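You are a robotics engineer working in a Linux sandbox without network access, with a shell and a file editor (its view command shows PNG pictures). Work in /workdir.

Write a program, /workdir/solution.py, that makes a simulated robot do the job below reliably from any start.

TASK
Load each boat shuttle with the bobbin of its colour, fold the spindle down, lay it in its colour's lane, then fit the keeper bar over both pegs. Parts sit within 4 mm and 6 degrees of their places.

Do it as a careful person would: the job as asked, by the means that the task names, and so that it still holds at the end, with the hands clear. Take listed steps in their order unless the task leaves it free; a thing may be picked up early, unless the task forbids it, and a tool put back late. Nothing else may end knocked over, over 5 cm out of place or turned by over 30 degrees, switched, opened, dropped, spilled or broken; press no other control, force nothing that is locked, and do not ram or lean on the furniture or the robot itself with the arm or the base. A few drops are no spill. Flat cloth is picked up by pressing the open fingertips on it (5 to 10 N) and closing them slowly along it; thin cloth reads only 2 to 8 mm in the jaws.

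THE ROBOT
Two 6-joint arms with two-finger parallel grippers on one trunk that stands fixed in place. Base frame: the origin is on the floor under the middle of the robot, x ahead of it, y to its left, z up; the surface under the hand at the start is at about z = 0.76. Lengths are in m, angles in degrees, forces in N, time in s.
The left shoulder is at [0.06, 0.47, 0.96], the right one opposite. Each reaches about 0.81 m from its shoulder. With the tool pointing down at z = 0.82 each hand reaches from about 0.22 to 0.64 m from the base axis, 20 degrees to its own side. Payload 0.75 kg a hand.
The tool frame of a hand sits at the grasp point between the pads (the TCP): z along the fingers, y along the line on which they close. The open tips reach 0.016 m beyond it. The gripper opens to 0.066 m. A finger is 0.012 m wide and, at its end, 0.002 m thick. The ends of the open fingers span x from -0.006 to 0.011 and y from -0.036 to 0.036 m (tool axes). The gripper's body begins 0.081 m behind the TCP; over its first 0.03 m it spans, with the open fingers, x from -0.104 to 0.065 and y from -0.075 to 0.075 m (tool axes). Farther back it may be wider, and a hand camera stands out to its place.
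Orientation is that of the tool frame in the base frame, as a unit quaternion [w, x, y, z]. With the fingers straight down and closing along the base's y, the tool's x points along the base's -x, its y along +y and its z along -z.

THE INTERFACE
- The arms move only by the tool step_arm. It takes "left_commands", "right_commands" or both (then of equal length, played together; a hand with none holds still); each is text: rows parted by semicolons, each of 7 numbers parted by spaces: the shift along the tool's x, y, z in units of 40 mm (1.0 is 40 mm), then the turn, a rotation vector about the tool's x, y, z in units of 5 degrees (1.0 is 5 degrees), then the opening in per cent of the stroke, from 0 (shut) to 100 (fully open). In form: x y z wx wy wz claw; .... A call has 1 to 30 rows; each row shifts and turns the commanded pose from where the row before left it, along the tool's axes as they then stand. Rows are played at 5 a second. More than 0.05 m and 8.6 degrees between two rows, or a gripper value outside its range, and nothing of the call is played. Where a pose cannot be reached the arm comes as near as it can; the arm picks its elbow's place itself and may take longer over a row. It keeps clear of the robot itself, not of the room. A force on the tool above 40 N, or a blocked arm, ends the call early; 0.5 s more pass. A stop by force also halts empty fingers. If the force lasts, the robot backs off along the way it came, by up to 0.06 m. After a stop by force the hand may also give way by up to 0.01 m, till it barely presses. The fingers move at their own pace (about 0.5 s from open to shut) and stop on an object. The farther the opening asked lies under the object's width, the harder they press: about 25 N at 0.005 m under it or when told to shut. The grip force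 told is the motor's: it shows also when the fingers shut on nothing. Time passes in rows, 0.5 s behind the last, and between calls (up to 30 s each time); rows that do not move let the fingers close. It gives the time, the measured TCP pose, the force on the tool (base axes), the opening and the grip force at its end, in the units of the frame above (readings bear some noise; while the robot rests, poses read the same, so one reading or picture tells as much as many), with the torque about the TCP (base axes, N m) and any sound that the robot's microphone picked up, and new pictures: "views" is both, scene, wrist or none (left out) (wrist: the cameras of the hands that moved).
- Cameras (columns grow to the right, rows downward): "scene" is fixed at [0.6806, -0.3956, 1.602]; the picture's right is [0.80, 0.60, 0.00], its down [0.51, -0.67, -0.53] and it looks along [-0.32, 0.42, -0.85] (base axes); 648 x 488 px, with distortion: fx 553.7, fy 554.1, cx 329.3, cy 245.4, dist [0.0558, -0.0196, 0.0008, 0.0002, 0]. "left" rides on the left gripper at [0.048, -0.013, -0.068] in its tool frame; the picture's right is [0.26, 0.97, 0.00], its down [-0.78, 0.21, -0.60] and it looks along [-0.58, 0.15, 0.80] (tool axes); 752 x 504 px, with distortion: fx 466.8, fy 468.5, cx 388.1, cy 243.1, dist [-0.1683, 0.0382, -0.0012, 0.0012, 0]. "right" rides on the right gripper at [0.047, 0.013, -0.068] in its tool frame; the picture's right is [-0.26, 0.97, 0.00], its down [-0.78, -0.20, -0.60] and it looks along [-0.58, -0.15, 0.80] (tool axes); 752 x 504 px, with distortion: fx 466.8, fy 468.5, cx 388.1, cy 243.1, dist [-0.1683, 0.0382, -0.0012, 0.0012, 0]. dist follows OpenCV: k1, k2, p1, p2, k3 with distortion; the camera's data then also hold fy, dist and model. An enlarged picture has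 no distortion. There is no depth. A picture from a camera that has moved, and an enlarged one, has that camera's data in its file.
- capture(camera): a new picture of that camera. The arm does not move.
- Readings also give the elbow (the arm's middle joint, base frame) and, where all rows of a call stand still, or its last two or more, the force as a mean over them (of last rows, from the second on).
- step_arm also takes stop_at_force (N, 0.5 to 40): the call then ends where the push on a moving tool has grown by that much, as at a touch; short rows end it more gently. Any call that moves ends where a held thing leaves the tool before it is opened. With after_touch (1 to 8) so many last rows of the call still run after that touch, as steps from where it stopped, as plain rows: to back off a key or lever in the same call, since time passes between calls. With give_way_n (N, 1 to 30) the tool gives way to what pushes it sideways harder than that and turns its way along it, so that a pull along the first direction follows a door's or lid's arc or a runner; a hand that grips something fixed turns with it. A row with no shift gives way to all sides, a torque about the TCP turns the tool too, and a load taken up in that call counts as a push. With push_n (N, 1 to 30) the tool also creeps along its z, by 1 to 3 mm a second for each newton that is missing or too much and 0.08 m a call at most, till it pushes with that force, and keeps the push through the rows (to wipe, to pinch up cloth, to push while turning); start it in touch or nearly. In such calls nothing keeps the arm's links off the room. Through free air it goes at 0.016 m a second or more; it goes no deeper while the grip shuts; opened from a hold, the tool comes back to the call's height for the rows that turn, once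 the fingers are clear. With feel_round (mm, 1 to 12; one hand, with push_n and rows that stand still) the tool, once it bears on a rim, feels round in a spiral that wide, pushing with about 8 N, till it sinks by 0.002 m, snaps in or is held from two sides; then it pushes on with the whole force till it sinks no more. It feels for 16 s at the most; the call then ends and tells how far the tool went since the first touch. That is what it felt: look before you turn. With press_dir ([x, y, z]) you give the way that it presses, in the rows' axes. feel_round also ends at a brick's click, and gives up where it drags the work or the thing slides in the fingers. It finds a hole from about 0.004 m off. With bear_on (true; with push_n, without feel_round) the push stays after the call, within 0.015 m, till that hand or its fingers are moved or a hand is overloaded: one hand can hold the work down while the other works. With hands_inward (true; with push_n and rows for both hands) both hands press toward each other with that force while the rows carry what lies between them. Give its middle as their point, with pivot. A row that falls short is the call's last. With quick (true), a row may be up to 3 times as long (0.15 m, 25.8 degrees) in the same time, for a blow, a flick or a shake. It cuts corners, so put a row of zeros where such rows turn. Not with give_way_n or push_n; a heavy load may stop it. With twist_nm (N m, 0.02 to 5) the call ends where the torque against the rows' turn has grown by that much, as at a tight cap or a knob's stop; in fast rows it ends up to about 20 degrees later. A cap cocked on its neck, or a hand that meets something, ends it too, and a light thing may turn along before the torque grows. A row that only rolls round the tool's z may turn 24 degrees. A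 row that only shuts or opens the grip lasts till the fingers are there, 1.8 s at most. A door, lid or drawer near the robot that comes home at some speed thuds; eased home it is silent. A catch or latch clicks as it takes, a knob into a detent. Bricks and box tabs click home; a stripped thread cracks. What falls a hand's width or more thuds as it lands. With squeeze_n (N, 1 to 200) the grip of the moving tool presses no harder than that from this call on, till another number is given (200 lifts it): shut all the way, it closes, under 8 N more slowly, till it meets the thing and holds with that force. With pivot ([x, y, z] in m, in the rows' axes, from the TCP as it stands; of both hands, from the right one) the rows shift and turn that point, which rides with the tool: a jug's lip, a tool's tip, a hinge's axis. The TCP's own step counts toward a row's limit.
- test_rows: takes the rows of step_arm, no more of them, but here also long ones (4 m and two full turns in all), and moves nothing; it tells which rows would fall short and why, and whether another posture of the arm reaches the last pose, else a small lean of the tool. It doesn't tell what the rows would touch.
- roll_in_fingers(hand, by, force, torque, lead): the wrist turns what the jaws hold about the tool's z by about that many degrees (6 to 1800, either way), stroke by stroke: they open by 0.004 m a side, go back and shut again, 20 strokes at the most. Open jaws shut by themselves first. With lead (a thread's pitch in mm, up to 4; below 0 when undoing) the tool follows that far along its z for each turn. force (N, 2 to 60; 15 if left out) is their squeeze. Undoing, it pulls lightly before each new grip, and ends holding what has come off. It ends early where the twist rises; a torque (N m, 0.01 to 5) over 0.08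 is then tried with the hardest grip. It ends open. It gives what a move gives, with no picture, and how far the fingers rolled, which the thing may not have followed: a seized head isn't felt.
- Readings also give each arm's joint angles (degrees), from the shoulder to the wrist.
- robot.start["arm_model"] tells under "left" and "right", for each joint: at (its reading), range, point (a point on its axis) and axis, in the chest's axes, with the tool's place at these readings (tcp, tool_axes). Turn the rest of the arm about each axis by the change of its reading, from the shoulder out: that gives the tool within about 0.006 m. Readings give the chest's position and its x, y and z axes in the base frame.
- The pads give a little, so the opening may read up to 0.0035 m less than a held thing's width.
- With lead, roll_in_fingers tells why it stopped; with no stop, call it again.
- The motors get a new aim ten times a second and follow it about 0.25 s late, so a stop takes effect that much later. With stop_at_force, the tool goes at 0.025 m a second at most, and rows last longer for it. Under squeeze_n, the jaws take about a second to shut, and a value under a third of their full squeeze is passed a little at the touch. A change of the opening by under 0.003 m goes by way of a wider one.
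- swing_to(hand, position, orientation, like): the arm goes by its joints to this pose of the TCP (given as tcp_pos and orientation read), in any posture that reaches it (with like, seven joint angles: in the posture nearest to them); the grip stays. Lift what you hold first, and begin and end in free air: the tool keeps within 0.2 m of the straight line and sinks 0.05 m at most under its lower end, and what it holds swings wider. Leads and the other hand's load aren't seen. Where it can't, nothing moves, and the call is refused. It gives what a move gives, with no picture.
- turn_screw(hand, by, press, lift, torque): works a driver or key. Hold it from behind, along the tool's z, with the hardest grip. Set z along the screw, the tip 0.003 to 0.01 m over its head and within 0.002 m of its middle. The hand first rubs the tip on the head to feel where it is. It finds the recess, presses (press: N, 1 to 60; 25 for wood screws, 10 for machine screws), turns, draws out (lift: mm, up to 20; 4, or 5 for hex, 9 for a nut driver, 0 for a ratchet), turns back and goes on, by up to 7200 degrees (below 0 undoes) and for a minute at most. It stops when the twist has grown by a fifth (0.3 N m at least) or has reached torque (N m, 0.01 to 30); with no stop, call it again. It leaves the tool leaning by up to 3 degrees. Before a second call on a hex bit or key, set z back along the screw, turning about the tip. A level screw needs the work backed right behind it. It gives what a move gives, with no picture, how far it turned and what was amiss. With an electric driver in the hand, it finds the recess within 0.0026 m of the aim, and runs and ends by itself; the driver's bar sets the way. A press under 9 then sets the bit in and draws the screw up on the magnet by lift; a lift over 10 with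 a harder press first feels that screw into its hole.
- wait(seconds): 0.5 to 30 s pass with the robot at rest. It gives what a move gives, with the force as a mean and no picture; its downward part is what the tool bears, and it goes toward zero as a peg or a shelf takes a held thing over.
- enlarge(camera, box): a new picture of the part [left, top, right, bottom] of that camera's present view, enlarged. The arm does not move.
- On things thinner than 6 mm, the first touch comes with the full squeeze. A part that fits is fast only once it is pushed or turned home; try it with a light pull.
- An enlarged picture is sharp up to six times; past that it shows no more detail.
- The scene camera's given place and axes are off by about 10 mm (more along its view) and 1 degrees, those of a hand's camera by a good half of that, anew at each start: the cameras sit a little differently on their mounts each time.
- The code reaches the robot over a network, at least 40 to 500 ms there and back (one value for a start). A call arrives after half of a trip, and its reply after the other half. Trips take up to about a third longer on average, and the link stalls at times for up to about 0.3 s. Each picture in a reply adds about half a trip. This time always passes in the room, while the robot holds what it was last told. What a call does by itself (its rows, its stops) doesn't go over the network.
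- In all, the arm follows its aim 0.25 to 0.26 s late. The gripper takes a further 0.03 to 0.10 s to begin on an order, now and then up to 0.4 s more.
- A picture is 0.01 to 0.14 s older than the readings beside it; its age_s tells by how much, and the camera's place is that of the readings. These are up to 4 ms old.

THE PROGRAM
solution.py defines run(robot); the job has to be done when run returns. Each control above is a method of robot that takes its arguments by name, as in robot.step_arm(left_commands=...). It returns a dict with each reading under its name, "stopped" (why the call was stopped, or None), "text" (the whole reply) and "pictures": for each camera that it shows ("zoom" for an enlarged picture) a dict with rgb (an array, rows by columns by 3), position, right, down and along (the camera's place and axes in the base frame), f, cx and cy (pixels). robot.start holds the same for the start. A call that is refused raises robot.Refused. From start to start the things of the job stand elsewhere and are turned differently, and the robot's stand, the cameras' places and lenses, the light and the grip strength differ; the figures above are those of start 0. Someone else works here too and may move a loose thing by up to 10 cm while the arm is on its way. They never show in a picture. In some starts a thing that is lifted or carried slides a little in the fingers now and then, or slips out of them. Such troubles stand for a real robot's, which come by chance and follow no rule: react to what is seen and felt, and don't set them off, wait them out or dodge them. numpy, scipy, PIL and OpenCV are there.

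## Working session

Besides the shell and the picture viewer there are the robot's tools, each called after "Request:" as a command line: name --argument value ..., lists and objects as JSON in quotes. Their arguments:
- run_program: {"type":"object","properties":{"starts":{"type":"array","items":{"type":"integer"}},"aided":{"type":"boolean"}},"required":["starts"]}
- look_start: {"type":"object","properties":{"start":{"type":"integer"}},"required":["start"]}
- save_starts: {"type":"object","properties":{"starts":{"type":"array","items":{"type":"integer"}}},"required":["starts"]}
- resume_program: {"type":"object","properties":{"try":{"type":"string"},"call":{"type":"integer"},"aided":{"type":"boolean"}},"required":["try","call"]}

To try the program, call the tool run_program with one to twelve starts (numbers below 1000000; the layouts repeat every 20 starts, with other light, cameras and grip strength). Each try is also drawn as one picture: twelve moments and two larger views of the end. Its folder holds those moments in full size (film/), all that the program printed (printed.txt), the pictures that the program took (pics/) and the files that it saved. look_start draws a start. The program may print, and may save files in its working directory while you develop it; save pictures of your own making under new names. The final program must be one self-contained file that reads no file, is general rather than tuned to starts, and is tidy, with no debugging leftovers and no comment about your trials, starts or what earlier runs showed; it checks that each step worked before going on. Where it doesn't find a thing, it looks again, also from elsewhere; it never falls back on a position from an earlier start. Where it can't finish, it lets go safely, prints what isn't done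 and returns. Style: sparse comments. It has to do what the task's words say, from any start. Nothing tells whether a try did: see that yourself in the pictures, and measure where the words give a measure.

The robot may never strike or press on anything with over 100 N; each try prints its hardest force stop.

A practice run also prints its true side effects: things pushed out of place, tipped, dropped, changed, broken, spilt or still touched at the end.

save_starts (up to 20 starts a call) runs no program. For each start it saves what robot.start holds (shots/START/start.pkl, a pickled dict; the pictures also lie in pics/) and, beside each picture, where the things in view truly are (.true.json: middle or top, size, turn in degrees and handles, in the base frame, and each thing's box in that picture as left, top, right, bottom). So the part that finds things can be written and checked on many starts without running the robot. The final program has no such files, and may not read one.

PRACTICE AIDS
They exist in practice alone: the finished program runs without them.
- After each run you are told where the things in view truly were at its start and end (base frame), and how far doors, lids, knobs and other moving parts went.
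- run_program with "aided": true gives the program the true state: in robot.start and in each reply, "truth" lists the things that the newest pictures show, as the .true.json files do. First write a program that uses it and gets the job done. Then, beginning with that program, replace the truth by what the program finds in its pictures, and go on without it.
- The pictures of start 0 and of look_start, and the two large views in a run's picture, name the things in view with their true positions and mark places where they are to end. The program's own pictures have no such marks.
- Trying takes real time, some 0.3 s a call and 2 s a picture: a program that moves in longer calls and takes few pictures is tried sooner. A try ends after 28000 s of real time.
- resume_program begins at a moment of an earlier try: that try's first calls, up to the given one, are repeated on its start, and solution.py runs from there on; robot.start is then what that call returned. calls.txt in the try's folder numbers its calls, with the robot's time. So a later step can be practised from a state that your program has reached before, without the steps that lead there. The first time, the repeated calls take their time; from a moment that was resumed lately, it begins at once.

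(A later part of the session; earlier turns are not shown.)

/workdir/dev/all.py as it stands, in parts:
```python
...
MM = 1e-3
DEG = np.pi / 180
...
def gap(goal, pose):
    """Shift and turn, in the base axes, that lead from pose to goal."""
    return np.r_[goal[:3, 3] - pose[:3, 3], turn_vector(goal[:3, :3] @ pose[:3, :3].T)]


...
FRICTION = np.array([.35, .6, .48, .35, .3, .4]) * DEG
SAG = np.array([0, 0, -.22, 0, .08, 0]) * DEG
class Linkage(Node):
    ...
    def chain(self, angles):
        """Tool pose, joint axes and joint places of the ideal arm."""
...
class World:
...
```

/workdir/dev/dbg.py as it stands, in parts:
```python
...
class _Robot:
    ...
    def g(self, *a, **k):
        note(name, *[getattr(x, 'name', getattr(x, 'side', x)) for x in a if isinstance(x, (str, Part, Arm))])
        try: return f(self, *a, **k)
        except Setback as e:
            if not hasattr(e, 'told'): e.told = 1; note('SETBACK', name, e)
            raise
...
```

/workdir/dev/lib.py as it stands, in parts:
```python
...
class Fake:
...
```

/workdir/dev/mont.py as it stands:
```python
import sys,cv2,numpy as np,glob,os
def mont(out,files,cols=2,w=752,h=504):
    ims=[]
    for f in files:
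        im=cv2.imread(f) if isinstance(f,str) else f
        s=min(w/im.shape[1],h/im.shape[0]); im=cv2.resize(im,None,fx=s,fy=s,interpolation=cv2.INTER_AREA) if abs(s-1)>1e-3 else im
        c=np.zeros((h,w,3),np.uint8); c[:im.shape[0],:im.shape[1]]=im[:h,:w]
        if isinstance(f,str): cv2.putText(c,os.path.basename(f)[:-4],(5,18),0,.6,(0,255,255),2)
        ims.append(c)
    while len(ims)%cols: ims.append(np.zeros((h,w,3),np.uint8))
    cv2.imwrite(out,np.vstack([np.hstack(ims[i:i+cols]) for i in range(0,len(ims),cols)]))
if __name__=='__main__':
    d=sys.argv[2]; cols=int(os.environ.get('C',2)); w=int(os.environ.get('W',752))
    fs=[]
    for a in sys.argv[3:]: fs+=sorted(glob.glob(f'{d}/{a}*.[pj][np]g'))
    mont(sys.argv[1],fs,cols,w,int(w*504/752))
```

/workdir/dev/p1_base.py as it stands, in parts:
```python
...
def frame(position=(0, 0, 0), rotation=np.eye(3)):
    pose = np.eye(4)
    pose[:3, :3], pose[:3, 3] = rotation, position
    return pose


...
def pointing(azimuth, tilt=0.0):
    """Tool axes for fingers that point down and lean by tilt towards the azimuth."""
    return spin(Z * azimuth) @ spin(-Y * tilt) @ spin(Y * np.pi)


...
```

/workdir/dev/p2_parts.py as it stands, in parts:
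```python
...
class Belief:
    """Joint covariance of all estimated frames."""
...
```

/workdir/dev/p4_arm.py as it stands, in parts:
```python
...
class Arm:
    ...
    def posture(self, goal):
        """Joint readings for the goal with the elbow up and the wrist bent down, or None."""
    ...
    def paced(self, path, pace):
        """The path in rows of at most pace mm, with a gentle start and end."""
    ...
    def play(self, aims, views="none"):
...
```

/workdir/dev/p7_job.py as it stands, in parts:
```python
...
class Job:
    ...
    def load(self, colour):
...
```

Request:
run_program --starts '[0]' --aided true

```text
start 0: the program ran to its end; ended at 225 s after 134 calls; force stops 0; side effects: none; picture: runs/007_start0/film.png
truly, at the start (base frame, m): shuttle rack middle [0.405, 0.104, 0.789], turned -89.0 degrees; purple boat shuttle middle [0.414, 0.349, 0.773], turned -175.0 degrees; purple weft bobbin middle [0.468, -0.06, 0.814], turned -90.0 degrees; yellow boat shuttle middle [0.419, 0.411, 0.773], turned 179.0 degrees; yellow weft bobbin middle [0.348, -0.06, 0.814], turned -90.0 degrees; teal boat shuttle middle [0.423, 0.25, 0.773], turned 179.0 degrees; teal weft bobbin middle [0.408, -0.06, 0.814], turned -90.0 degrees; keeper bar middle [0.41, -0.236, 0.767], turned -87.0 degrees; teal shuttle spindle middle [0.475, 0.25, 0.805], turned to 90.0 degrees (shut 0.0, open 90.0); peg board middle [0.408, -0.06, 0.778], turned -90.0 degrees; purple shuttle spindle middle [0.466, 0.353, 0.805], turned to 90.0 degrees (shut 0.0, open 90.0); yarn scale tare button middle [0.594, 0.205, 0.781], slid to -0.0 (shut 0.0, open 0.002); yellow shuttle spindle middle [0.471, 0.41, 0.805], turned to 90.0 degrees (shut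 0.0, open 90.0); yarn scale middle [0.68, 0.26, 0.771], turned -90.0 degrees
truly, at the end (base frame, m): shuttle rack middle [0.405, 0.104, 0.789], turned -89.0 degrees; purple boat shuttle middle [0.419, 0.349, 0.773], turned -178.0 degrees; purple weft bobbin middle [0.417, 0.349, 0.775], turned -88.0 degrees; yellow boat shuttle middle [0.42, 0.409, 0.773], turned 178.0 degrees; yellow weft bobbin middle [0.418, 0.409, 0.775], turned -92.0 degrees; teal boat shuttle middle [0.425, 0.25, 0.773], turned 178.0 degrees; teal weft bobbin middle [0.423, 0.25, 0.775], turned 88.0 degrees; keeper bar middle [0.41, -0.236, 0.767], turned -87.0 degrees; purple shuttle spindle middle [0.442, 0.35, 0.776], turned to -0.0 degrees (shut 0.0, open 90.0); yellow shuttle spindle middle [0.443, 0.408, 0.776], turned to -0.0 degrees (shut 0.0, open 90.0); teal shuttle spindle middle [0.448, 0.249, 0.776], turned to -0.0 degrees (shut 0.0, open 90.0); yarn scale tare button middle [0.594, 0.205, 0.781], slid to -0.0 (shut 0.0, open 0.002); yarn scale middle [0.68, 0.26, 0.771], turned -90.0 degrees; peg board middle [0.409, -0.054, 0.778], turned -91.0 degrees; taut yarn hank middle [0.626, -0.55, 0.813], turned -90.0 degrees
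truly, parts that move: teal shuttle spindle turns from 0 (shut) to 90 (open) degrees: 90 at the start, -0 to 90 on the way, -0 at the end; purple shuttle spindle turns from 0 (shut) to 90 (open) degrees: 90 at the start, -0 to 90 on the way, -0 at the end; yarn scale tare button slides from 0 (shut) to 2 (open) mm: -0 at the start, -0 to -0 on the way, -0 at the end; yellow shuttle spindle turns from 0 (shut) to 90 (open) degrees: 90 at the start, -0 to 90 on the way, -0 at the end
^^^^^^^^^
  File "solution.py", line 1289, in g
    try: return f(self, *a, **k)
                ~^^^^^^^^^^^^^^^
  File "solution.py", line 1038, in pick
    raise Setback(f"the {arm.side} hand finds no grasp on the {part.name}")
<run_path>.Setback: the left hand finds no grasp on the teal shuttle
```

```bash
cd /workdir && grep -v "pic \|File\|~\|^    " runs/007_start0/log.txt | cut -c1-200 | tail -62; cat > dev/mv.py <<'EOF'
import sys,pickle,numpy as np
np.set_printoptions(precision=2,suppress=True,linewidth=220,floatmode='fixed',sign=' ')
for n,side,q0,aim0,leads,path,aim,q,free in pickle.load(open(f'/workdir/runs/{sys.argv[1]}/moves.pkl','rb')):
    if int(sys.argv[2])<=n<=int(sys.argv[3]):
        d=np.degrees; print('%3d'%n,'F' if free else 'c','want',np.clip(d(path[-1]-q0),-9.99,9.99),'err',d(q-path[-1]),'lag',d(aim-q))
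EOF
python3 dev/mv.py 007_start0 14 62
```

```text
 21    48   settle 3 True [ 0.58 -0.34 -0.65]
 22    50   grip (0, 2) -> 19.7 25.0 tilt 20 q [62. 44. 67.  2. 47. -4.]
 33    68   settle 3 True [ 0.99 -0.42 -0.34]
 34    69 depth 8 [[-0.02 -1.67  0.45]] [-0.5, -0.3, 2.7]
 35    70 depth 25 [[ 0.18 -1.77  0.67]] [0.8, -0.5, 2.5]
 36    72 depth 55 [[ 0.06 -2.86  1.06]] [1.1, -0.6, 3.3]
 37    74 depth 83 [[ 0.1  -3.58  0.76]] [1.0, 0.3, 3.2]
 38    74 release left yellow bobbin yellow spindle
 39    76   grip (34, 2) -> 33.6 0.0 tilt 21 q [ -0.  16. 113.  27.  42. -81.]
 41    78 seat [ 0.93  0.42 13.16]
 41    78 fold yellow
 45    86   settle 1 True [ 0.93  0.51 -0.41]
 47    88 fold (0, 10, 20) [ 0.02 20.78 -0.  ] [[ 1.96 -2.05  1.32]] [7.8, -1.0, -2.6]
 49    91 fold (30, 40, 50) [ 0.02 49.91 -0.01] [[2.22 0.44 0.77]] [6.7, 0.8, -2.9]
 51    94 fold (60, 70, 80) [ 0.02 79.62 -0.01] [[ 1.87 -2.18  1.32]] [-0.4, 0.5, 2.6]
 53    96 fold (85, 92) [ 0. 90.  0.] [[ 2.14 -2.58  2.34]] [-0.2, -0.2, 5.4]
 55   100 folded [ 0. 90.  0.] [ 0.35  0.26 12.43]
 55   100 load teal
 55   100 pick left teal bobbin
 60   110   settle 0 True [ 0.94  0.4  -0.83]
 61   112   grip (0, 2) -> 19.9 25.3 tilt 30 q [ 55.  45.  68.   8.  35. -16.]
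 70   127   settle 1 True [0.17 0.61 0.72]
 71   128 depth 8 [[ 1.86 -0.82  0.72]] [-0.2, -0.3, 2.7]
 72   130 depth 25 [[ 2.07 -0.64  1.07]] [-0.6, -0.7, 2.4]
 73   132 depth 55 [[ 1.85 -1.26  1.09]] [0.9, -0.6, 2.1]
 74   134 depth 83 [[ 2.04 -2.2   1.74]] [1.2, 0.3, 2.3]
 75   134 release left teal bobbin teal spindle
 76   136   grip (34, 2) -> 33.6 0.0 tilt 30 q [ 39.  23. 105. -38.  42.  85.]
 78   138 seat [ 0.65  1.55 13.74]
 78   138 fold teal
 82   146   settle 1 True [-0.34 -0.36 -2.74]
 84   148 fold (0, 10, 20) [ 0.02 19.94 -0.  ] [[1.55 0.65 0.72]] [9.1, -3.6, -1.6]
 86   152 fold (30, 40, 50) [-0.   49.18  0.  ] [[ 1.13 -1.3   1.68]] [7.3, -4.4, -3.1]
 88   155 fold (60, 70, 80) [ 0.   80.84 -0.  ] [[ 1.71 -1.08  1.91]] [1.1, 0.0, 2.6]
 90   157 fold (85, 92) [ 0. 90.  0.] [[ 0.54 -1.8   2.57]] [0.5, 0.2, 2.6]
 92   161 folded [ 0. 90.  0.] [ 1.59 -0.68 12.29]
 92   161 load purple
 92   161 pick left purple bobbin
100   173   settle 3 True [ 0.12  1.1  -1.08]
101   174   grip (0, 2) -> 19.8 24.6 tilt 30 q [ 51.  53.  54.   8.  42. -16.]
112   192   settle 3 True [-0.31  0.47  0.12]
113   193 depth 8 [[ 2.52 -1.72  1.38]] [0.9, 0.7, 3.2]
114   194 depth 25 [[ 3.81 -0.86  2.55]] [0.3, -0.9, 2.2]
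115   196 depth 55 [[ 2.94 -1.63  2.76]] [-0.2, 0.1, 2.0]
116   198 depth 83 [[ 3.43 -2.9   2.47]] [0.5, -0.5, 3.6]
117   198 release left purple bobbin purple spindle
118   200   grip (34, 2) -> 34.6 0.1 tilt 30 q [ 30.  19. 112. -40.  46. 100.]
120   202 seat [ 1.61  0.07 12.12]
120   202 fold purple
124   211   settle 1 True [ 0.44  0.8  -2.09]
126   213 fold (0, 10, 20) [ 0.01 20.49 -0.  ] [[ 1.13 -0.84  0.19]] [8.0, -1.8, -1.8]
128   216 fold (30, 40, 50) [ 0.   48.58 -0.  ] [[1.37 0.7  1.86]] [8.2, -2.0, -2.8]
130   219 fold (60, 70, 80) [-0.   77.76  0.  ] [[ 2.24 -0.35  2.27]] [0.7, 0.9, 2.5]
132   222 fold (85, 92) [-0.  88.8  0. ] [[ 1.39 -2.66  2.86]] [0.8, 0.1, 2.3]
134   225 folded [-0.   88.71  0.  ] [ 1.36 -0.32 11.9 ]
134   225 lay teal
134   225 pick left teal shuttle
134   225 SETBACK pick the left hand finds no grasp on the teal shuttle
134   225 Traceback (most recent call last):
<run_path>.Setback: the left hand finds no grasp on the teal shuttle

134   225 END cpu 68 pics 55
 14 F want [ 9.99  9.99 -9.99  1.16 -9.99  9.99] err [-0.13 -0.12 -0.02 -0.11  0.24  0.05] lag [ 0.32  0.41 -0.43  0.30 -0.44  0.29]
 17 F want [ 0.13  5.90  0.50  0.15 -6.58 -0.29] err [-0.12 -0.18 -0.29  0.14 -0.04 -0.29] lag [ 0.38  0.53 -0.15  0.11 -0.29 -0.05]
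 19 F want [ 0.12  0.09  0.35 -0.20 -0.01  0.37] err [-0.04 -0.03  0.35 -0.68 -0.01  0.04] lag [ 0.35  0.46  0.14  0.22 -0.01  0.36]
 20 F want [ 0.04  0.03 -0.35  0.68  0.01 -0.04] err [-0.03 -0.07  0.07 -0.31  0.20  0.23] lag [ 0.15 -0.10 -0.47  0.70 -0.22 -0.14]
 21 F want [ 0.03  0.07 -0.07  0.31 -0.20 -0.23] err [-0.05  0.13 -0.09  0.08 -0.11  0.01] lag [ 0.18  0.32 -0.34  0.46 -0.20 -0.22]
 23 c want [-0.00 -2.92 -2.60 -0.07  5.52  0.12] err [ 0.02  0.73 -0.37 -0.44  0.91  0.20] lag [ 0.11 -1.54 -0.02  0.39 -0.60  0.19]
 25 F want [-9.99 -9.99  9.99  9.99  5.36 -9.99] err [-0.17  0.38 -0.09  1.36  0.59 -0.51] lag [ 0.09 -1.19  0.41 -0.85 -0.29  0.29]
 28 F want [ 0.44  1.08  1.10 -1.01 -2.70 -0.06] err [-0.40  0.15  0.01  1.10  0.29 -0.57] lag [ 0.79  0.12  0.36 -1.45 -0.72  0.61]
 31 F want [ 0.34  0.04  0.12 -1.00 -0.53  0.39] err [ 0.07 -0.00  0.27  0.48 -0.36 -0.18] lag [ 0.51 -0.42  0.09 -1.33 -0.21  0.89]
 32 F want [-0.07  0.00 -0.27 -0.48  0.36  0.18] err [ 0.01 -0.01  0.16  0.37  0.35 -0.23] lag [ 0.09 -0.42 -0.61 -1.46 -0.32  1.03]
 33 F want [-0.01  0.01 -0.16 -0.37 -0.35  0.23] err [-0.00  0.00  0.12  0.20 -0.37 -0.21] lag [ 0.32 -0.43 -0.65 -1.48 -0.13  1.12]
 34 c want [ 0.01  0.94  1.11  0.30 -1.67 -0.71] err [ 0.03  0.04 -0.09  0.35  0.15 -0.00] lag [ 0.29  0.15  0.23 -0.97 -0.47  0.52]
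 35 c want [-0.03  1.43  1.68  0.45 -3.01 -1.37] err [ 0.01  0.02 -0.09  0.45  0.15 -0.13] lag [ 0.31  0.17  0.23 -1.07 -0.46  0.65]
 36 c want [ 0.01  2.96  2.46  1.24 -5.09 -2.53] err [ 0.04 -0.04 -0.03  0.73  0.18 -0.36] lag [ 0.28  0.24  0.17 -1.34 -0.50  0.88]
 37 c want [-0.03  3.24  1.75  1.24 -4.65 -2.46] err [ 0.02 -0.02  0.06  1.13  0.12 -0.83] lag [ 0.30  0.21  0.08 -1.75 -0.44  1.34]
 40 F want [-1.11 -5.47 -2.07 -2.81  7.21  3.22] err [ 0.14  0.00  0.09  0.01  0.18 -0.21] lag [-0.04 -1.05 -0.68 -1.39 -0.21  1.23]
 42 F want [ 9.12  9.99 -9.99 -9.99  9.99  9.99] err [-0.01 -0.37  0.41 -0.09 -0.64  0.19] lag [ 0.52  0.56 -1.05 -1.30  0.51  0.93]
 44 F want [ 0.06  3.13  2.46  0.08 -5.04 -0.24] err [ 0.05 -0.21  0.15  0.51 -0.31  0.12] lag [ 0.46  0.59 -0.17 -1.10  0.13  0.40]
 45 F want [-0.02 -0.12  0.39 -0.51  0.09 -0.09] err [-0.00  0.15 -0.16 -0.20 -0.04  0.02] lag [ 0.25 -1.03  0.07 -1.30  0.32  0.44]
 46 c want [ 0.63 -6.34  9.99  0.21 -4.08  0.58] err [ 0.11  0.24 -0.42  0.02  0.13 -0.10] lag [ 0.38 -1.19  0.41 -0.81 -0.15  1.08]
 48 c want [ 0.48 -3.57  9.99 -0.05 -6.71  0.69] err [ 0.19 -0.08 -0.34 -0.35  0.03  0.39] lag [ 0.29 -0.87  0.34 -1.05 -0.05  0.59]
 50 c want [ 0.49  1.37  6.98  0.34 -8.23  0.00] err [ 0.08  0.04 -0.49  0.66  0.34 -0.18] lag [ 0.41  0.40  0.48 -1.45 -0.35  1.16]
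 52 c want [ 0.09  1.93  1.70 -0.77 -3.56  0.36] err [ 0.40 -0.14 -0.46 -0.08  0.35  0.25] lag [ 0.08  0.58  0.45 -1.31 -0.37  0.74]
 54 F want [-0.00 -8.27 -2.85 -0.01  9.99  0.01] err [ 0.04 -0.19 -0.21  0.11 -0.01  0.04] lag [ 0.21 -0.77 -0.63 -1.20  0.31  0.67]
 56 F want [ 9.99  9.99 -9.99  7.58 -9.48 -9.99] err [ 0.17  0.12 -0.50 -0.78  0.19  0.28] lag [ 0.32  0.38 -0.23 -0.01 -0.21  0.17]
 59 F want [ 0.18  6.76 -1.58  1.30 -5.01 -0.40] err [ 0.09  0.21 -0.49 -1.06  0.69  0.94] lag [ 0.32  0.23  0.01  0.67 -0.80 -0.64]
 62 c want [-0.00 -3.16 -2.18 -0.72  5.31  0.94] err [ 0.02  0.64 -0.18 -1.00  0.38  0.25] lag [ 0.13 -1.60 -0.05  0.14 -0.34  0.36]
```

```bash
cd /workdir && cat > dev/mv2.py <<'EOF'
from lib import *
run=sys.argv[1]; st=pickle.load(open(f'runs/{run}/rec.pkl','rb'))[0][2]; w=World(Fake(st)); L=w.arms[0].linkage
for n,side,q0,aim0,leads,path,aim,q,free in pickle.load(open(f'/workdir/runs/{run}/moves.pkl','rb')):
    if side!='left': continue
    k=max(0,len(path)-4); d=path[-1]-path[k]
    if (np.abs(d)>.25*DEG).sum()<5: continue
    true=L.chain(q+SAG+FRICTION*np.sign(d)*(np.abs(d)>.25*DEG))[0]; bel=L.chain(aim)[0]; g=gap(true,bel)
    print(n,'F' if free else 'c',bel[:3,3],'E mm',g[:3]/MM,'deg',g[3:]/DEG,'tool',bel[:3,:3].T@g[3:]/DEG,'n',len(path))
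EOF
python3 dev/mv2.py 007_start0 | head -50
```

```text
6 F [0.36 0.27 0.93] E mm [-0.06 -2.16  0.45] deg [-0.42  0.21  0.14] tool [ 0.47 -0.04 -0.14] n 17
8 F [0.33 0.15 0.91] E mm [-1.03 -2.09 -0.09] deg [ 0.03 -0.2  -0.5 ] tool [-0.07 -0.11  0.53] n 10
10 F [0.38 0.08 0.93] E mm [-1.96 -2.25 -0.75] deg [-0.18  0.42 -0.12] tool [-0.01  0.46  0.1 ] n 29
12 F [0.41 0.16 0.93] E mm [-0.01 -1.76 -2.98] deg [ 0.25  0.12 -0.18] tool [0.19 0.19 0.18] n 57
14 F [ 0.34 -0.06  0.9 ] E mm [ 0.6  -0.02 -0.6 ] deg [ 0.25 -0.15 -0.02] tool [-0.22  0.16  0.11] n 29
25 F [0.47 0.41 0.96] E mm [-0.48 -0.68 -2.44] deg [-1.09  0.82 -0.01] tool [ 1.15 -0.56 -0.47] n 34
28 F [0.47 0.41 0.94] E mm [-0.38 -0.15 -2.08] deg [-0.96  0.66  0.15] tool [ 0.91 -0.53 -0.53] n 2
34 c [0.47 0.41 0.93] E mm [-0.33 -1.57 -2.25] deg [-1.04  0.42 -0.07] tool [ 0.83 -0.71 -0.27] n 2
35 c [0.47 0.41 0.91] E mm [-0.3  -1.48 -2.04] deg [-1.08  0.36 -0.04] tool [ 0.79 -0.77 -0.28] n 3
36 c [0.47 0.41 0.88] E mm [-0.66 -2.16 -1.68] deg [-1.21  0.31 -0.04] tool [ 0.81 -0.9  -0.29] n 4
37 c [0.47 0.41 0.85] E mm [-0.9  -2.42 -2.01] deg [-1.33  0.23 -0.05] tool [ 0.8  -1.05 -0.28] n 3
40 F [0.47 0.42 0.91] E mm [-1.37 -0.9  -2.47] deg [-0.86  0.7  -0.14] tool [ 1.01 -0.41 -0.27] n 4
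42 F [0.51 0.41 0.91] E mm [-1.7  -1.45 -1.99] deg [-0.81  0.37 -0.  ] tool [ 0.83  0.33 -0.03] n 36
46 c [0.46 0.41 0.88] E mm [ 0.   -2.13 -3.45] deg [-0.59  0.46 -0.23] tool [0.62 0.43 0.19] n 4
48 c [0.43 0.41 0.85] E mm [ 0.08 -3.17 -1.41] deg [-0.8   0.16  0.4 ] tool [ 0.78  0.11 -0.44] n 5
52 c [0.4  0.41 0.8 ] E mm [ 0.59 -1.69  0.54] deg [-0.6   0.08  0.49] tool [ 0.59  0.04 -0.51] n 3
59 F [ 0.4  -0.06  0.84] E mm [ 3.87  1.26 -0.51] deg [0.29 0.03 0.31] tool [-0.24  0.28 -0.22] n 6
62 c [ 0.41 -0.06  0.89] E mm [ 1.73  1.73 -8.1 ] deg [ 1.13  0.25 -0.05] tool [-0.15  1.13  0.2 ] n 4
64 F [0.46 0.24 0.97] E mm [-0.52  0.3  -1.46] deg [0.17 0.41 0.5 ] tool [-0.51  0.35 -0.26] n 42
67 F [0.47 0.25 0.94] E mm [-1.04 -0.47 -0.26] deg [-0.32  0.49  0.29] tool [-0.01  0.56 -0.32] n 3
71 c [0.47 0.24 0.92] E mm [ 1.23  1.06 -0.55] deg [-0.28  0.18  0.47] tool [-0.05  0.26 -0.51] n 2
72 c [0.47 0.25 0.91] E mm [ 0.1  -0.37 -0.16] deg [-0.4  -0.12  0.13] tool [ 0.29  0.02 -0.32] n 3
73 c [0.47 0.25 0.88] E mm [ 0.12 -0.77 -0.06] deg [-0.39 -0.01 -0.24] tool [0.44 0.12 0.02] n 4
74 c [0.47 0.24 0.85] E mm [1.32 0.42 0.63] deg [-0.49 -0.1   0.33] tool [ 0.28  0.06 -0.53] n 3
77 F [0.46 0.23 0.91] E mm [-0.15 -1.42 -1.62] deg [-0.09  0.52  0.22] tool [-0.19  0.51 -0.17] n 4
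79 F [0.51 0.25 0.9 ] E mm [ 0.21  0.18 -0.37] deg [-0.46  0.7   0.04] tool [ 0.48  0.68 -0.05] n 27
81 F [0.51 0.25 0.86] E mm [ 0.07 -0.31 -1.46] deg [-0.15  0.28 -0.12] tool [0.17 0.28 0.12] n 4
83 c [0.47 0.25 0.87] E mm [ 0.06 -0.57 -1.96] deg [-0.15  0.4   0.06] tool [ 0.17  0.39 -0.08] n 4
85 c [0.43 0.24 0.86] E mm [ 0.21 -1.64 -0.99] deg [-0.43  0.11  0.15] tool [ 0.43  0.08 -0.17] n 5
87 c [0.41 0.25 0.81] E mm [ 0.12 -2.31  0.03] deg [-0.52 -0.02  0.28] tool [ 0.51 -0.05 -0.3 ] n 5
93 F [ 0.46 -0.05  0.89] E mm [-0.22 -2.2   0.53] deg [-0.01  0.15 -0.25] tool [0.25 0.05 0.14] n 23
102 c [ 0.47 -0.06  0.9 ] E mm [ 1.7   1.97 -9.75] deg [0.82 0.39 0.23] tool [-0.15  0.92 -0.15] n 4
104 F [0.46 0.35 0.96] E mm [-0.98  0.55  0.08] deg [-0.17  0.35  0.31] tool [-0.26  0.36 -0.22] n 44
107 F [0.46 0.35 0.95] E mm [-0.46 -1.58  0.06] deg [-0.77  0.22  0.08] tool [ 0.3   0.66 -0.34] n 3
110 F [0.46 0.35 0.94] E mm [-0.09 -1.38 -0.28] deg [-0.34  0.16  0.29] tool [-0.02  0.34 -0.32] n 3
113 c [0.46 0.35 0.93] E mm [ 0.4   0.41 -1.27] deg [-0.49  0.08  0.31] tool [ 0.11  0.38 -0.43] n 2
114 c [0.46 0.35 0.91] E mm [ 0.43 -2.5  -0.05] deg [-0.37 -0.03 -0.15] tool [ 0.33  0.23 -0.02] n 3
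115 c [0.46 0.35 0.88] E mm [ 0.37 -0.97  0.28] deg [-0.45  0.19  0.33] tool [ 0.01  0.44 -0.4 ] n 4
116 c [0.46 0.35 0.85] E mm [ 0.87 -1.89  0.13] deg [-0.51  0.23 -0.16] tool [0.27 0.52 0.03] n 4
119 F [0.46 0.33 0.91] E mm [-0.15 -1.84 -0.99] deg [-0.32  0.44  0.27] tool [-0.19  0.53 -0.23] n 4
121 F [0.5  0.35 0.9 ] E mm [-0.53 -0.37 -0.42] deg [-0.76  0.71  0.45] tool [ 0.73  0.72 -0.48] n 37
125 c [0.46 0.35 0.87] E mm [ 0.44 -2.3  -2.11] deg [-0.73  0.35  0.12] tool [ 0.72  0.36 -0.16] n 4
127 c [0.42 0.35 0.86] E mm [ 0.45 -1.55 -0.11] deg [-0.86  0.32  0.35] tool [ 0.84  0.33 -0.4 ] n 4
129 c [0.4  0.35 0.81] E mm [ 1.25 -2.18  0.34] deg [-0.77 -0.06  0.05] tool [ 0.77 -0.05 -0.08] n 5
```

```bash
cd /workdir && python3 dev/mv.py 007_start0 64 74; python3 dev/mv.py 007_start0 102 116; cat dev/p1_base.py dev/p2_parts.py dev/p3_view.py dev/p4_arm.py > solution.py; cat >> solution.py <<'EOF'

import pickle
np.set_printoptions(precision=2, suppress=True, linewidth=220, floatmode='fixed', sign=' ')
def run(robot):
    arm = Arm(robot, Belief(), 'left'); L = arm.linkage; f = open('log.txt', 'w')
    def raw(q, pace=30):
        arm.play(list(arm.paced([arm.aim, q], pace)))
    def centre(tag):
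        q = arm.aim.copy(); out = []
        for s in (1, -1):
            arm.play([q - s * 1.5 * DEG, q - s * 3 * DEG, q - s * 3 * DEG, q - s * 2 * DEG, q - s * DEG, q]); out.append(q - arm.angles)
        c = np.mean(out, 0); g = gap(L.chain(q - c)[0], L.chain(q)[0])
        print(tag, 'q', q / DEG, 'bias', c / DEG, 'fric', (out[0] - out[1]) / 2 / DEG, 'E', g[:3] / MM, g[3:] / DEG, file=f, flush=True)
    def swing():
        P = L.chain(arm.aim)[0]; q = Rotation.from_matrix(P[:3, :3]).as_quat()
        r = robot.swing_to(hand='left', position=list(P[:3, 3]), orientation=list(np.roll(q, 1))); print(r['clock'], file=f)
    centre('start'); centre('start'); swing(); centre('swung')
    A = arm.posture(frame((.47, .41, .97)) @ pointing(0)); B = arm.posture(frame((.38, -.05, .95)) @ pointing(-1, 20 * DEG)); C = arm.posture(frame((.47, .41, .95)) @ pointing(-1, 20 * DEG))
    for tag, q in (('A', A), ('B', B), ('C', C)):
        raw(q); centre(tag); centre(tag); swing(); centre(tag + ' swung')
    raw(A); centre('A')
    for j in range(6):
        q = A.copy(); arm.play([q - 3 * DEG * np.eye(6)[j]] * 2 + [q - 1.5 * DEG * np.eye(6)[j], q]); out = []
        for k in range(1, 13):
            arm.play([q + k * .07 * DEG * np.eye(6)[j]]); out.append((arm.angles - q) / DEG)
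        out = np.array(out); print('joint', j, out[:, j], 'others ptp', np.ptp(out, axis=0), file=f, flush=True); arm.play([q])
    centre('A')
EOF
```

```text
 64 F want [-9.99 -9.99  9.99 -9.99  7.98  9.99] err [ 0.34 -0.06 -0.16 -0.25  0.24  0.36] lag [-0.40 -0.89  0.52 -0.61 -0.20  0.26]
 67 F want [-3.00  5.56 -6.68  7.71  5.09 -2.92] err [ 0.06 -0.23  0.34  0.55 -0.18 -0.09] lag [-0.29  0.58 -0.52 -0.38  0.10 -0.18]
 70 F want [ 0.05  0.36 -0.25 -0.79  0.07  0.50] err [-0.06 -0.01 -0.15  0.05  0.24 -0.09] lag [ 0.30  0.47 -0.21 -0.95 -0.23  0.55]
 71 c want [ 0.06  0.93  1.28 -0.80 -1.98  1.41] err [-0.03  0.02 -0.09 -0.20 -0.31  0.09] lag [ 0.30  0.45  0.47 -0.72 -0.24  0.41]
 72 c want [ 0.04  1.41  1.54 -0.96 -2.11  1.86] err [-0.04 -0.21  0.26 -0.49 -0.69  0.35] lag [ 0.05  0.68  0.12 -0.43  0.15  0.15]
 73 c want [ 0.05  3.07  1.85 -1.87 -3.40  3.35] err [-0.07 -0.23  0.25 -0.33 -0.81 -0.15] lag [ 0.08  0.70  0.13 -0.59  0.26  0.65]
 74 c want [ 0.08  3.27  1.22 -2.27 -2.78  3.92] err [ 0.01 -0.21  0.08 -0.35 -0.63  0.19] lag [ 0.26  0.68  0.30 -0.58  0.08  0.31]
102 c want [-0.00 -2.65 -2.73 -0.61  5.35  0.89] err [ 0.04 -0.04  0.89 -0.57 -0.50  0.04] lag [ 0.15 -1.60 -0.37 -0.02  0.17  0.21]
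104 F want [-9.99 -9.99  9.99 -9.99  9.99  9.99] err [ 0.16 -1.08  0.58  0.21 -0.38 -0.32] lag [-0.23 -0.56  0.35 -0.80  0.05  0.57]
107 F want [-3.24 -0.90  4.11  3.42 -7.99 -0.45] err [ 0.08 -0.62  0.30  0.78 -0.65 -0.32] lag [-0.23 -0.52  0.35 -0.62 -0.07  0.04]
110 F want [ 3.08  4.01 -3.52 -5.70  6.75  3.03] err [ 0.07 -0.23  0.68 -0.13 -0.17  0.17] lag [ 0.31  0.46 -0.43 -0.80  0.23  0.34]
111 F want [-0.07  0.23 -0.68  0.13  0.17 -0.17] err [ 0.08 -0.07  0.28  0.40  0.16 -0.32] lag [-0.29  0.41 -0.37 -0.59 -0.02  0.15]
112 F want [-0.07  0.08 -0.28 -0.40 -0.16  0.32] err [-0.17 -0.12  0.07  0.25 -0.08 -0.26] lag [-0.08  0.50 -0.30 -1.23 -0.31  0.78]
113 c want [ 0.17  1.15  1.05 -0.96 -1.69  1.66] err [ 0.11 -0.09 -0.05 -0.34 -0.46  0.26] lag [ 0.27  0.52  0.24 -0.77  0.11  0.39]
114 c want [-0.10  1.67  1.49 -0.78 -2.01  1.81] err [-0.02 -0.08 -0.28 -0.43 -0.31  0.14] lag [-0.14  0.52  0.46 -0.67 -0.05  0.50]
115 c want [ 0.04  3.24  2.38 -1.86 -3.90  3.76] err [ 0.01 -0.10 -0.42 -0.04 -0.01 -0.04] lag [ 0.09  0.54  0.60 -1.07 -0.34  0.69]
116 c want [ 0.00  3.44  1.88 -2.51 -3.70  4.01] err [ 0.02 -0.11 -0.42  0.06 -0.31 -0.56] lag [ 0.09  0.54  0.61 -1.17 -0.04  1.21]
```

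Request:
run_program --starts '[0]' --aided true

```text
start 0: the program ran to its end; ended at 138 s after 120 calls; force stops 0; side effects: none; picture: runs/008_start0/film.png
truly, at the start (base frame, m): shuttle rack middle [0.405, 0.104, 0.789], turned -89.0 degrees; purple boat shuttle middle [0.414, 0.349, 0.773], turned -175.0 degrees; purple weft bobbin middle [0.468, -0.06, 0.814], turned -90.0 degrees; yellow boat shuttle middle [0.419, 0.411, 0.773], turned 179.0 degrees; yellow weft bobbin middle [0.348, -0.06, 0.814], turned -90.0 degrees; teal boat shuttle middle [0.423, 0.25, 0.773], turned 179.0 degrees; teal weft bobbin middle [0.408, -0.06, 0.814], turned -90.0 degrees; keeper bar middle [0.41, -0.236, 0.767], turned -87.0 degrees; teal shuttle spindle middle [0.475, 0.25, 0.805], turned to 90.0 degrees (shut 0.0, open 90.0); peg board middle [0.408, -0.06, 0.778], turned -90.0 degrees; purple shuttle spindle middle [0.466, 0.353, 0.805], turned to 90.0 degrees (shut 0.0, open 90.0); yarn scale tare button middle [0.594, 0.205, 0.781], slid to -0.0 (shut 0.0, open 0.002); yellow shuttle spindle middle [0.471, 0.41, 0.805], turned to 90.0 degrees (shut 0.0, open 90.0); yarn scale middle [0.68, 0.26, 0.771], turned -90.0 degrees
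truly, at the end (base frame, m): shuttle rack middle [0.405, 0.104, 0.789], turned -89.0 degrees; purple boat shuttle middle [0.414, 0.349, 0.773], turned -175.0 degrees; purple weft bobbin middle [0.468, -0.06, 0.814], turned -90.0 degrees; yellow boat shuttle middle [0.419, 0.411, 0.773], turned 179.0 degrees; yellow weft bobbin middle [0.348, -0.06, 0.814], turned -90.0 degrees; teal boat shuttle middle [0.423, 0.25, 0.773], turned 179.0 degrees; teal weft bobbin middle [0.408, -0.06, 0.814], turned -90.0 degrees; keeper bar middle [0.41, -0.236, 0.767], turned -87.0 degrees; yellow shuttle spindle middle [0.471, 0.41, 0.805], turned to 90.0 degrees (shut 0.0, open 90.0); purple shuttle spindle middle [0.466, 0.353, 0.805], turned to 90.0 degrees (shut 0.0, open 90.0); teal shuttle spindle middle [0.475, 0.25, 0.805], turned to 90.0 degrees (shut 0.0, open 90.0); peg board middle [0.408, -0.06, 0.778], turned -90.0 degrees; yarn scale tare button middle [0.594, 0.205, 0.781], slid to -0.0 (shut 0.0, open 0.002); yarn scale middle [0.68, 0.26, 0.771], turned -90.0 degrees
truly, parts that move: teal shuttle spindle turns from 0 (shut) to 90 (open) degrees: 90 at the start, 90 to 90 on the way, 90 at the end; purple shuttle spindle turns from 0 (shut) to 90 (open) degrees: 90 at the start, 90 to 90 on the way, 90 at the end; yarn scale tare button slides from 0 (shut) to 2 (open) mm: -0 at the start, -0 to -0 on the way, -0 at the end; yellow shuttle spindle turns from 0 (shut) to 90 (open) degrees: 90 at the start, 90 to 90 on the way, 90 at the end
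```

```bash
cd /workdir && cat runs/008_start0/log.txt
```

```text
start q [ 52.38  19.10  73.73   0.09  88.42  51.99] bias [ 0.02 -0.27 -0.04  0.04  0.22 -0.02] fric [ 0.16  0.46  0.56  0.14 -0.02  0.20] E [ 0.74 -0.48 -2.37] [ 0.10  0.02  0.03]
start q [ 52.38  19.10  73.73   0.09  88.42  51.99] bias [ 0.13 -0.20  0.05 -0.13 -0.06  0.07] fric [ 0.09  0.59  0.54  0.08  0.06  0.09] E [ 0.56  0.22 -1.34] [ 0.09  0.23  0.07]
8.1
swung q [ 52.38  19.10  73.73   0.09  88.42  51.99] bias [ 0.01 -1.38 -0.12 -0.03 -0.24 -0.02] fric [ 0.20  0.79  0.17  0.09  0.37  0.28] E [ -0.21   0.18 -11.40] [ 1.36  1.09  0.03]
A q [  8.32  12.43  91.14   0.01  76.47   8.28] bias [-0.07 -1.16 -0.45 -0.02  0.12  0.04] fric [ 0.31  0.50  0.50  0.18  0.14  0.57] E [ -1.70  -0.33 -10.65] [ 0.20  1.48 -0.10]
A q [  8.32  12.43  91.14   0.01  76.47   8.28] bias [ 0.11 -0.99 -0.34  0.02 -0.28  0.36] fric [ 0.10  0.82  0.16  0.21  0.17  0.19] E [-2.37  1.20 -8.86] [ 0.25  1.59 -0.26]
22.9
A swung q [  8.32  12.43  91.14   0.01  76.47   8.28] bias [ 0.01 -0.81 -0.63  0.02  0.06  0.02] fric [ 0.25  0.53  0.75  0.03 -0.12  0.57] E [-2.68  0.51 -8.99] [ 0.22  1.36 -0.01]
B q [58.54 41.19 50.48 -0.45 68.37  1.29] bias [ 0.10 -1.77  0.14  0.04 -0.44 -0.03] fric [ 0.10  0.67  0.64  0.12  0.01  0.35] E [  0.21   1.94 -18.46] [ 1.78  1.05  0.13]
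B q [58.54 41.19 50.48 -0.45 68.37  1.29] bias [ 0.08 -1.20 -1.07 -0.11  0.07  0.04] fric [ 0.15  0.92  0.25  0.15  0.20  0.24] E [ -1.64   3.69 -19.44] [ 1.82  1.23  0.05]
38.4
B swung q [58.54 41.19 50.48 -0.45 68.37  1.29] bias [-0.04 -1.76 -0.24  0.06 -0.15 -0.01] fric [ 0.13  0.66  0.78  0.19 -0.02  0.20] E [ -1.19   1.57 -20.36] [ 1.86  1.07 -0.02]
C q [  0.40   6.90 105.21  19.66  58.23 -65.95] bias [-0.19 -0.57 -0.63  0.33 -0.08 -0.14] fric [ 0.22  0.70  0.24  0.06  0.28  0.31] E [-4.09 -0.43 -7.85] [ 0.28  1.32 -0.21]
C q [  0.40   6.90 105.21  19.66  58.23 -65.95] bias [-0.03 -0.90 -0.61  0.16 -0.01 -0.10] fric [ 0.29  0.81  0.29  0.22  0.10  0.36] E [-3.62  0.25 -9.90] [ 0.14  1.55 -0.00]
53.9
C swung q [  0.40   6.90 105.21  19.66  58.23 -65.95] bias [ 0.11 -0.79 -0.69  0.14  0.13  0.18] fric [ 0.15  0.80  0.21  0.18  0.19  0.16] E [-3.34  1.27 -9.44] [ 0.19  1.30 -0.07]
A q [  8.32  12.43  91.14   0.01  76.47   8.28] bias [-0.00 -1.07 -0.37 -0.02 -0.10 -0.01] fric [ 0.24  0.45  0.61  0.12  0.14  0.21] E [-2.04  0.21 -9.60] [ 0.21  1.53  0.01]
joint 0 [-0.36 -0.29 -0.30 -0.07 -0.06  0.14  0.16  0.17  0.27  0.28  0.37  0.72] others ptp [ 1.08  0.14  0.12  0.28  0.12  0.13]
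joint 1 [-0.08  0.39  0.56  0.56  0.58  0.60  0.63  0.64  0.65  0.67  0.90  0.97] others ptp [ 0.07  1.05  0.07  0.33  0.45  0.04]
joint 2 [ 0.47  0.59  0.63  0.62  0.66  0.65  0.80  0.79  1.02  1.20  1.28  1.27] others ptp [ 0.05  0.03  0.81  0.32  0.45  0.04]
joint 3 [-0.00 -0.01 -0.01 -0.01 -0.01  0.01 -0.01  0.64  0.53  0.53  0.50  0.72] others ptp [ 0.05  0.04  0.09  0.73  0.24  0.16]
joint 4 [-0.38 -0.37  0.22  0.22  0.22  0.22  0.22  0.22  0.22  0.22  0.93  0.93] others ptp [ 0.05  0.03  0.02  0.04  1.31  0.02]
joint 5 [-0.36 -0.36 -0.19 -0.19 -0.19 -0.05 -0.05  0.12  0.16  0.16  0.16  1.15] others ptp [ 0.02  0.01  0.04  0.17  0.12  1.51]
A q [  8.32  12.43  91.14   0.01  76.47   8.28] bias [-0.05 -1.15 -0.17  0.01 -0.28 -0.04] fric [ 0.17  0.62  0.51  0.12 -0.05  0.43] E [-1.71 -0.10 -9.14] [ 0.25  1.58 -0.02]
```

```bash
cd /workdir; ls; cat mk.sh; wc -l dev/*.py
```

```text
__pycache__
dev
mk.sh
pics
runs
shots
solution.py
start0
tmp
v
#!/bin/sh
# mk.sh [final]
cd /workdir
if [ "$1" = final ]; then cat dev/p[0-9]_*.py | grep -v '^ *note(' > solution.py; else cat dev/p[0-9]_*.py dev/dbg.py $1 > solution.py; fi
python3 -m py_compile solution.py && wc -l solution.py
  1227 dev/all.py
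    24 dev/arm1.py
    28 dev/arm2.py
    20 dev/arm3.py
    14 dev/cal1.py
    48 dev/cal2.py
     6 dev/ctl.py
    88 dev/dbg.py
    33 dev/fing.py
    43 dev/fing2.py
    14 dev/hsv.py
    33 dev/lib.py
     9 dev/load.py
    16 dev/mont.py
     5 dev/mv.py
     8 dev/mv2.py
   101 dev/off.py
    59 dev/off1.py
    49 dev/off2.py
   170 dev/p1_base.py
   251 dev/p2_parts.py
   173 dev/p3_view.py
   204 dev/p4_arm.py
    89 dev/p5_world.py
    45 dev/p6_plan.py
   295 dev/p7_job.py
    15 dev/plot.py
    19 dev/rect.py
    31 dev/replay.py
    14 dev/t1.py
    23 dev/t2.py
    31 dev/x1.py
    28 dev/x2.py
    55 dev/x3.py
    43 dev/x4.py
    50 dev/xlib.py
  3361 total
```

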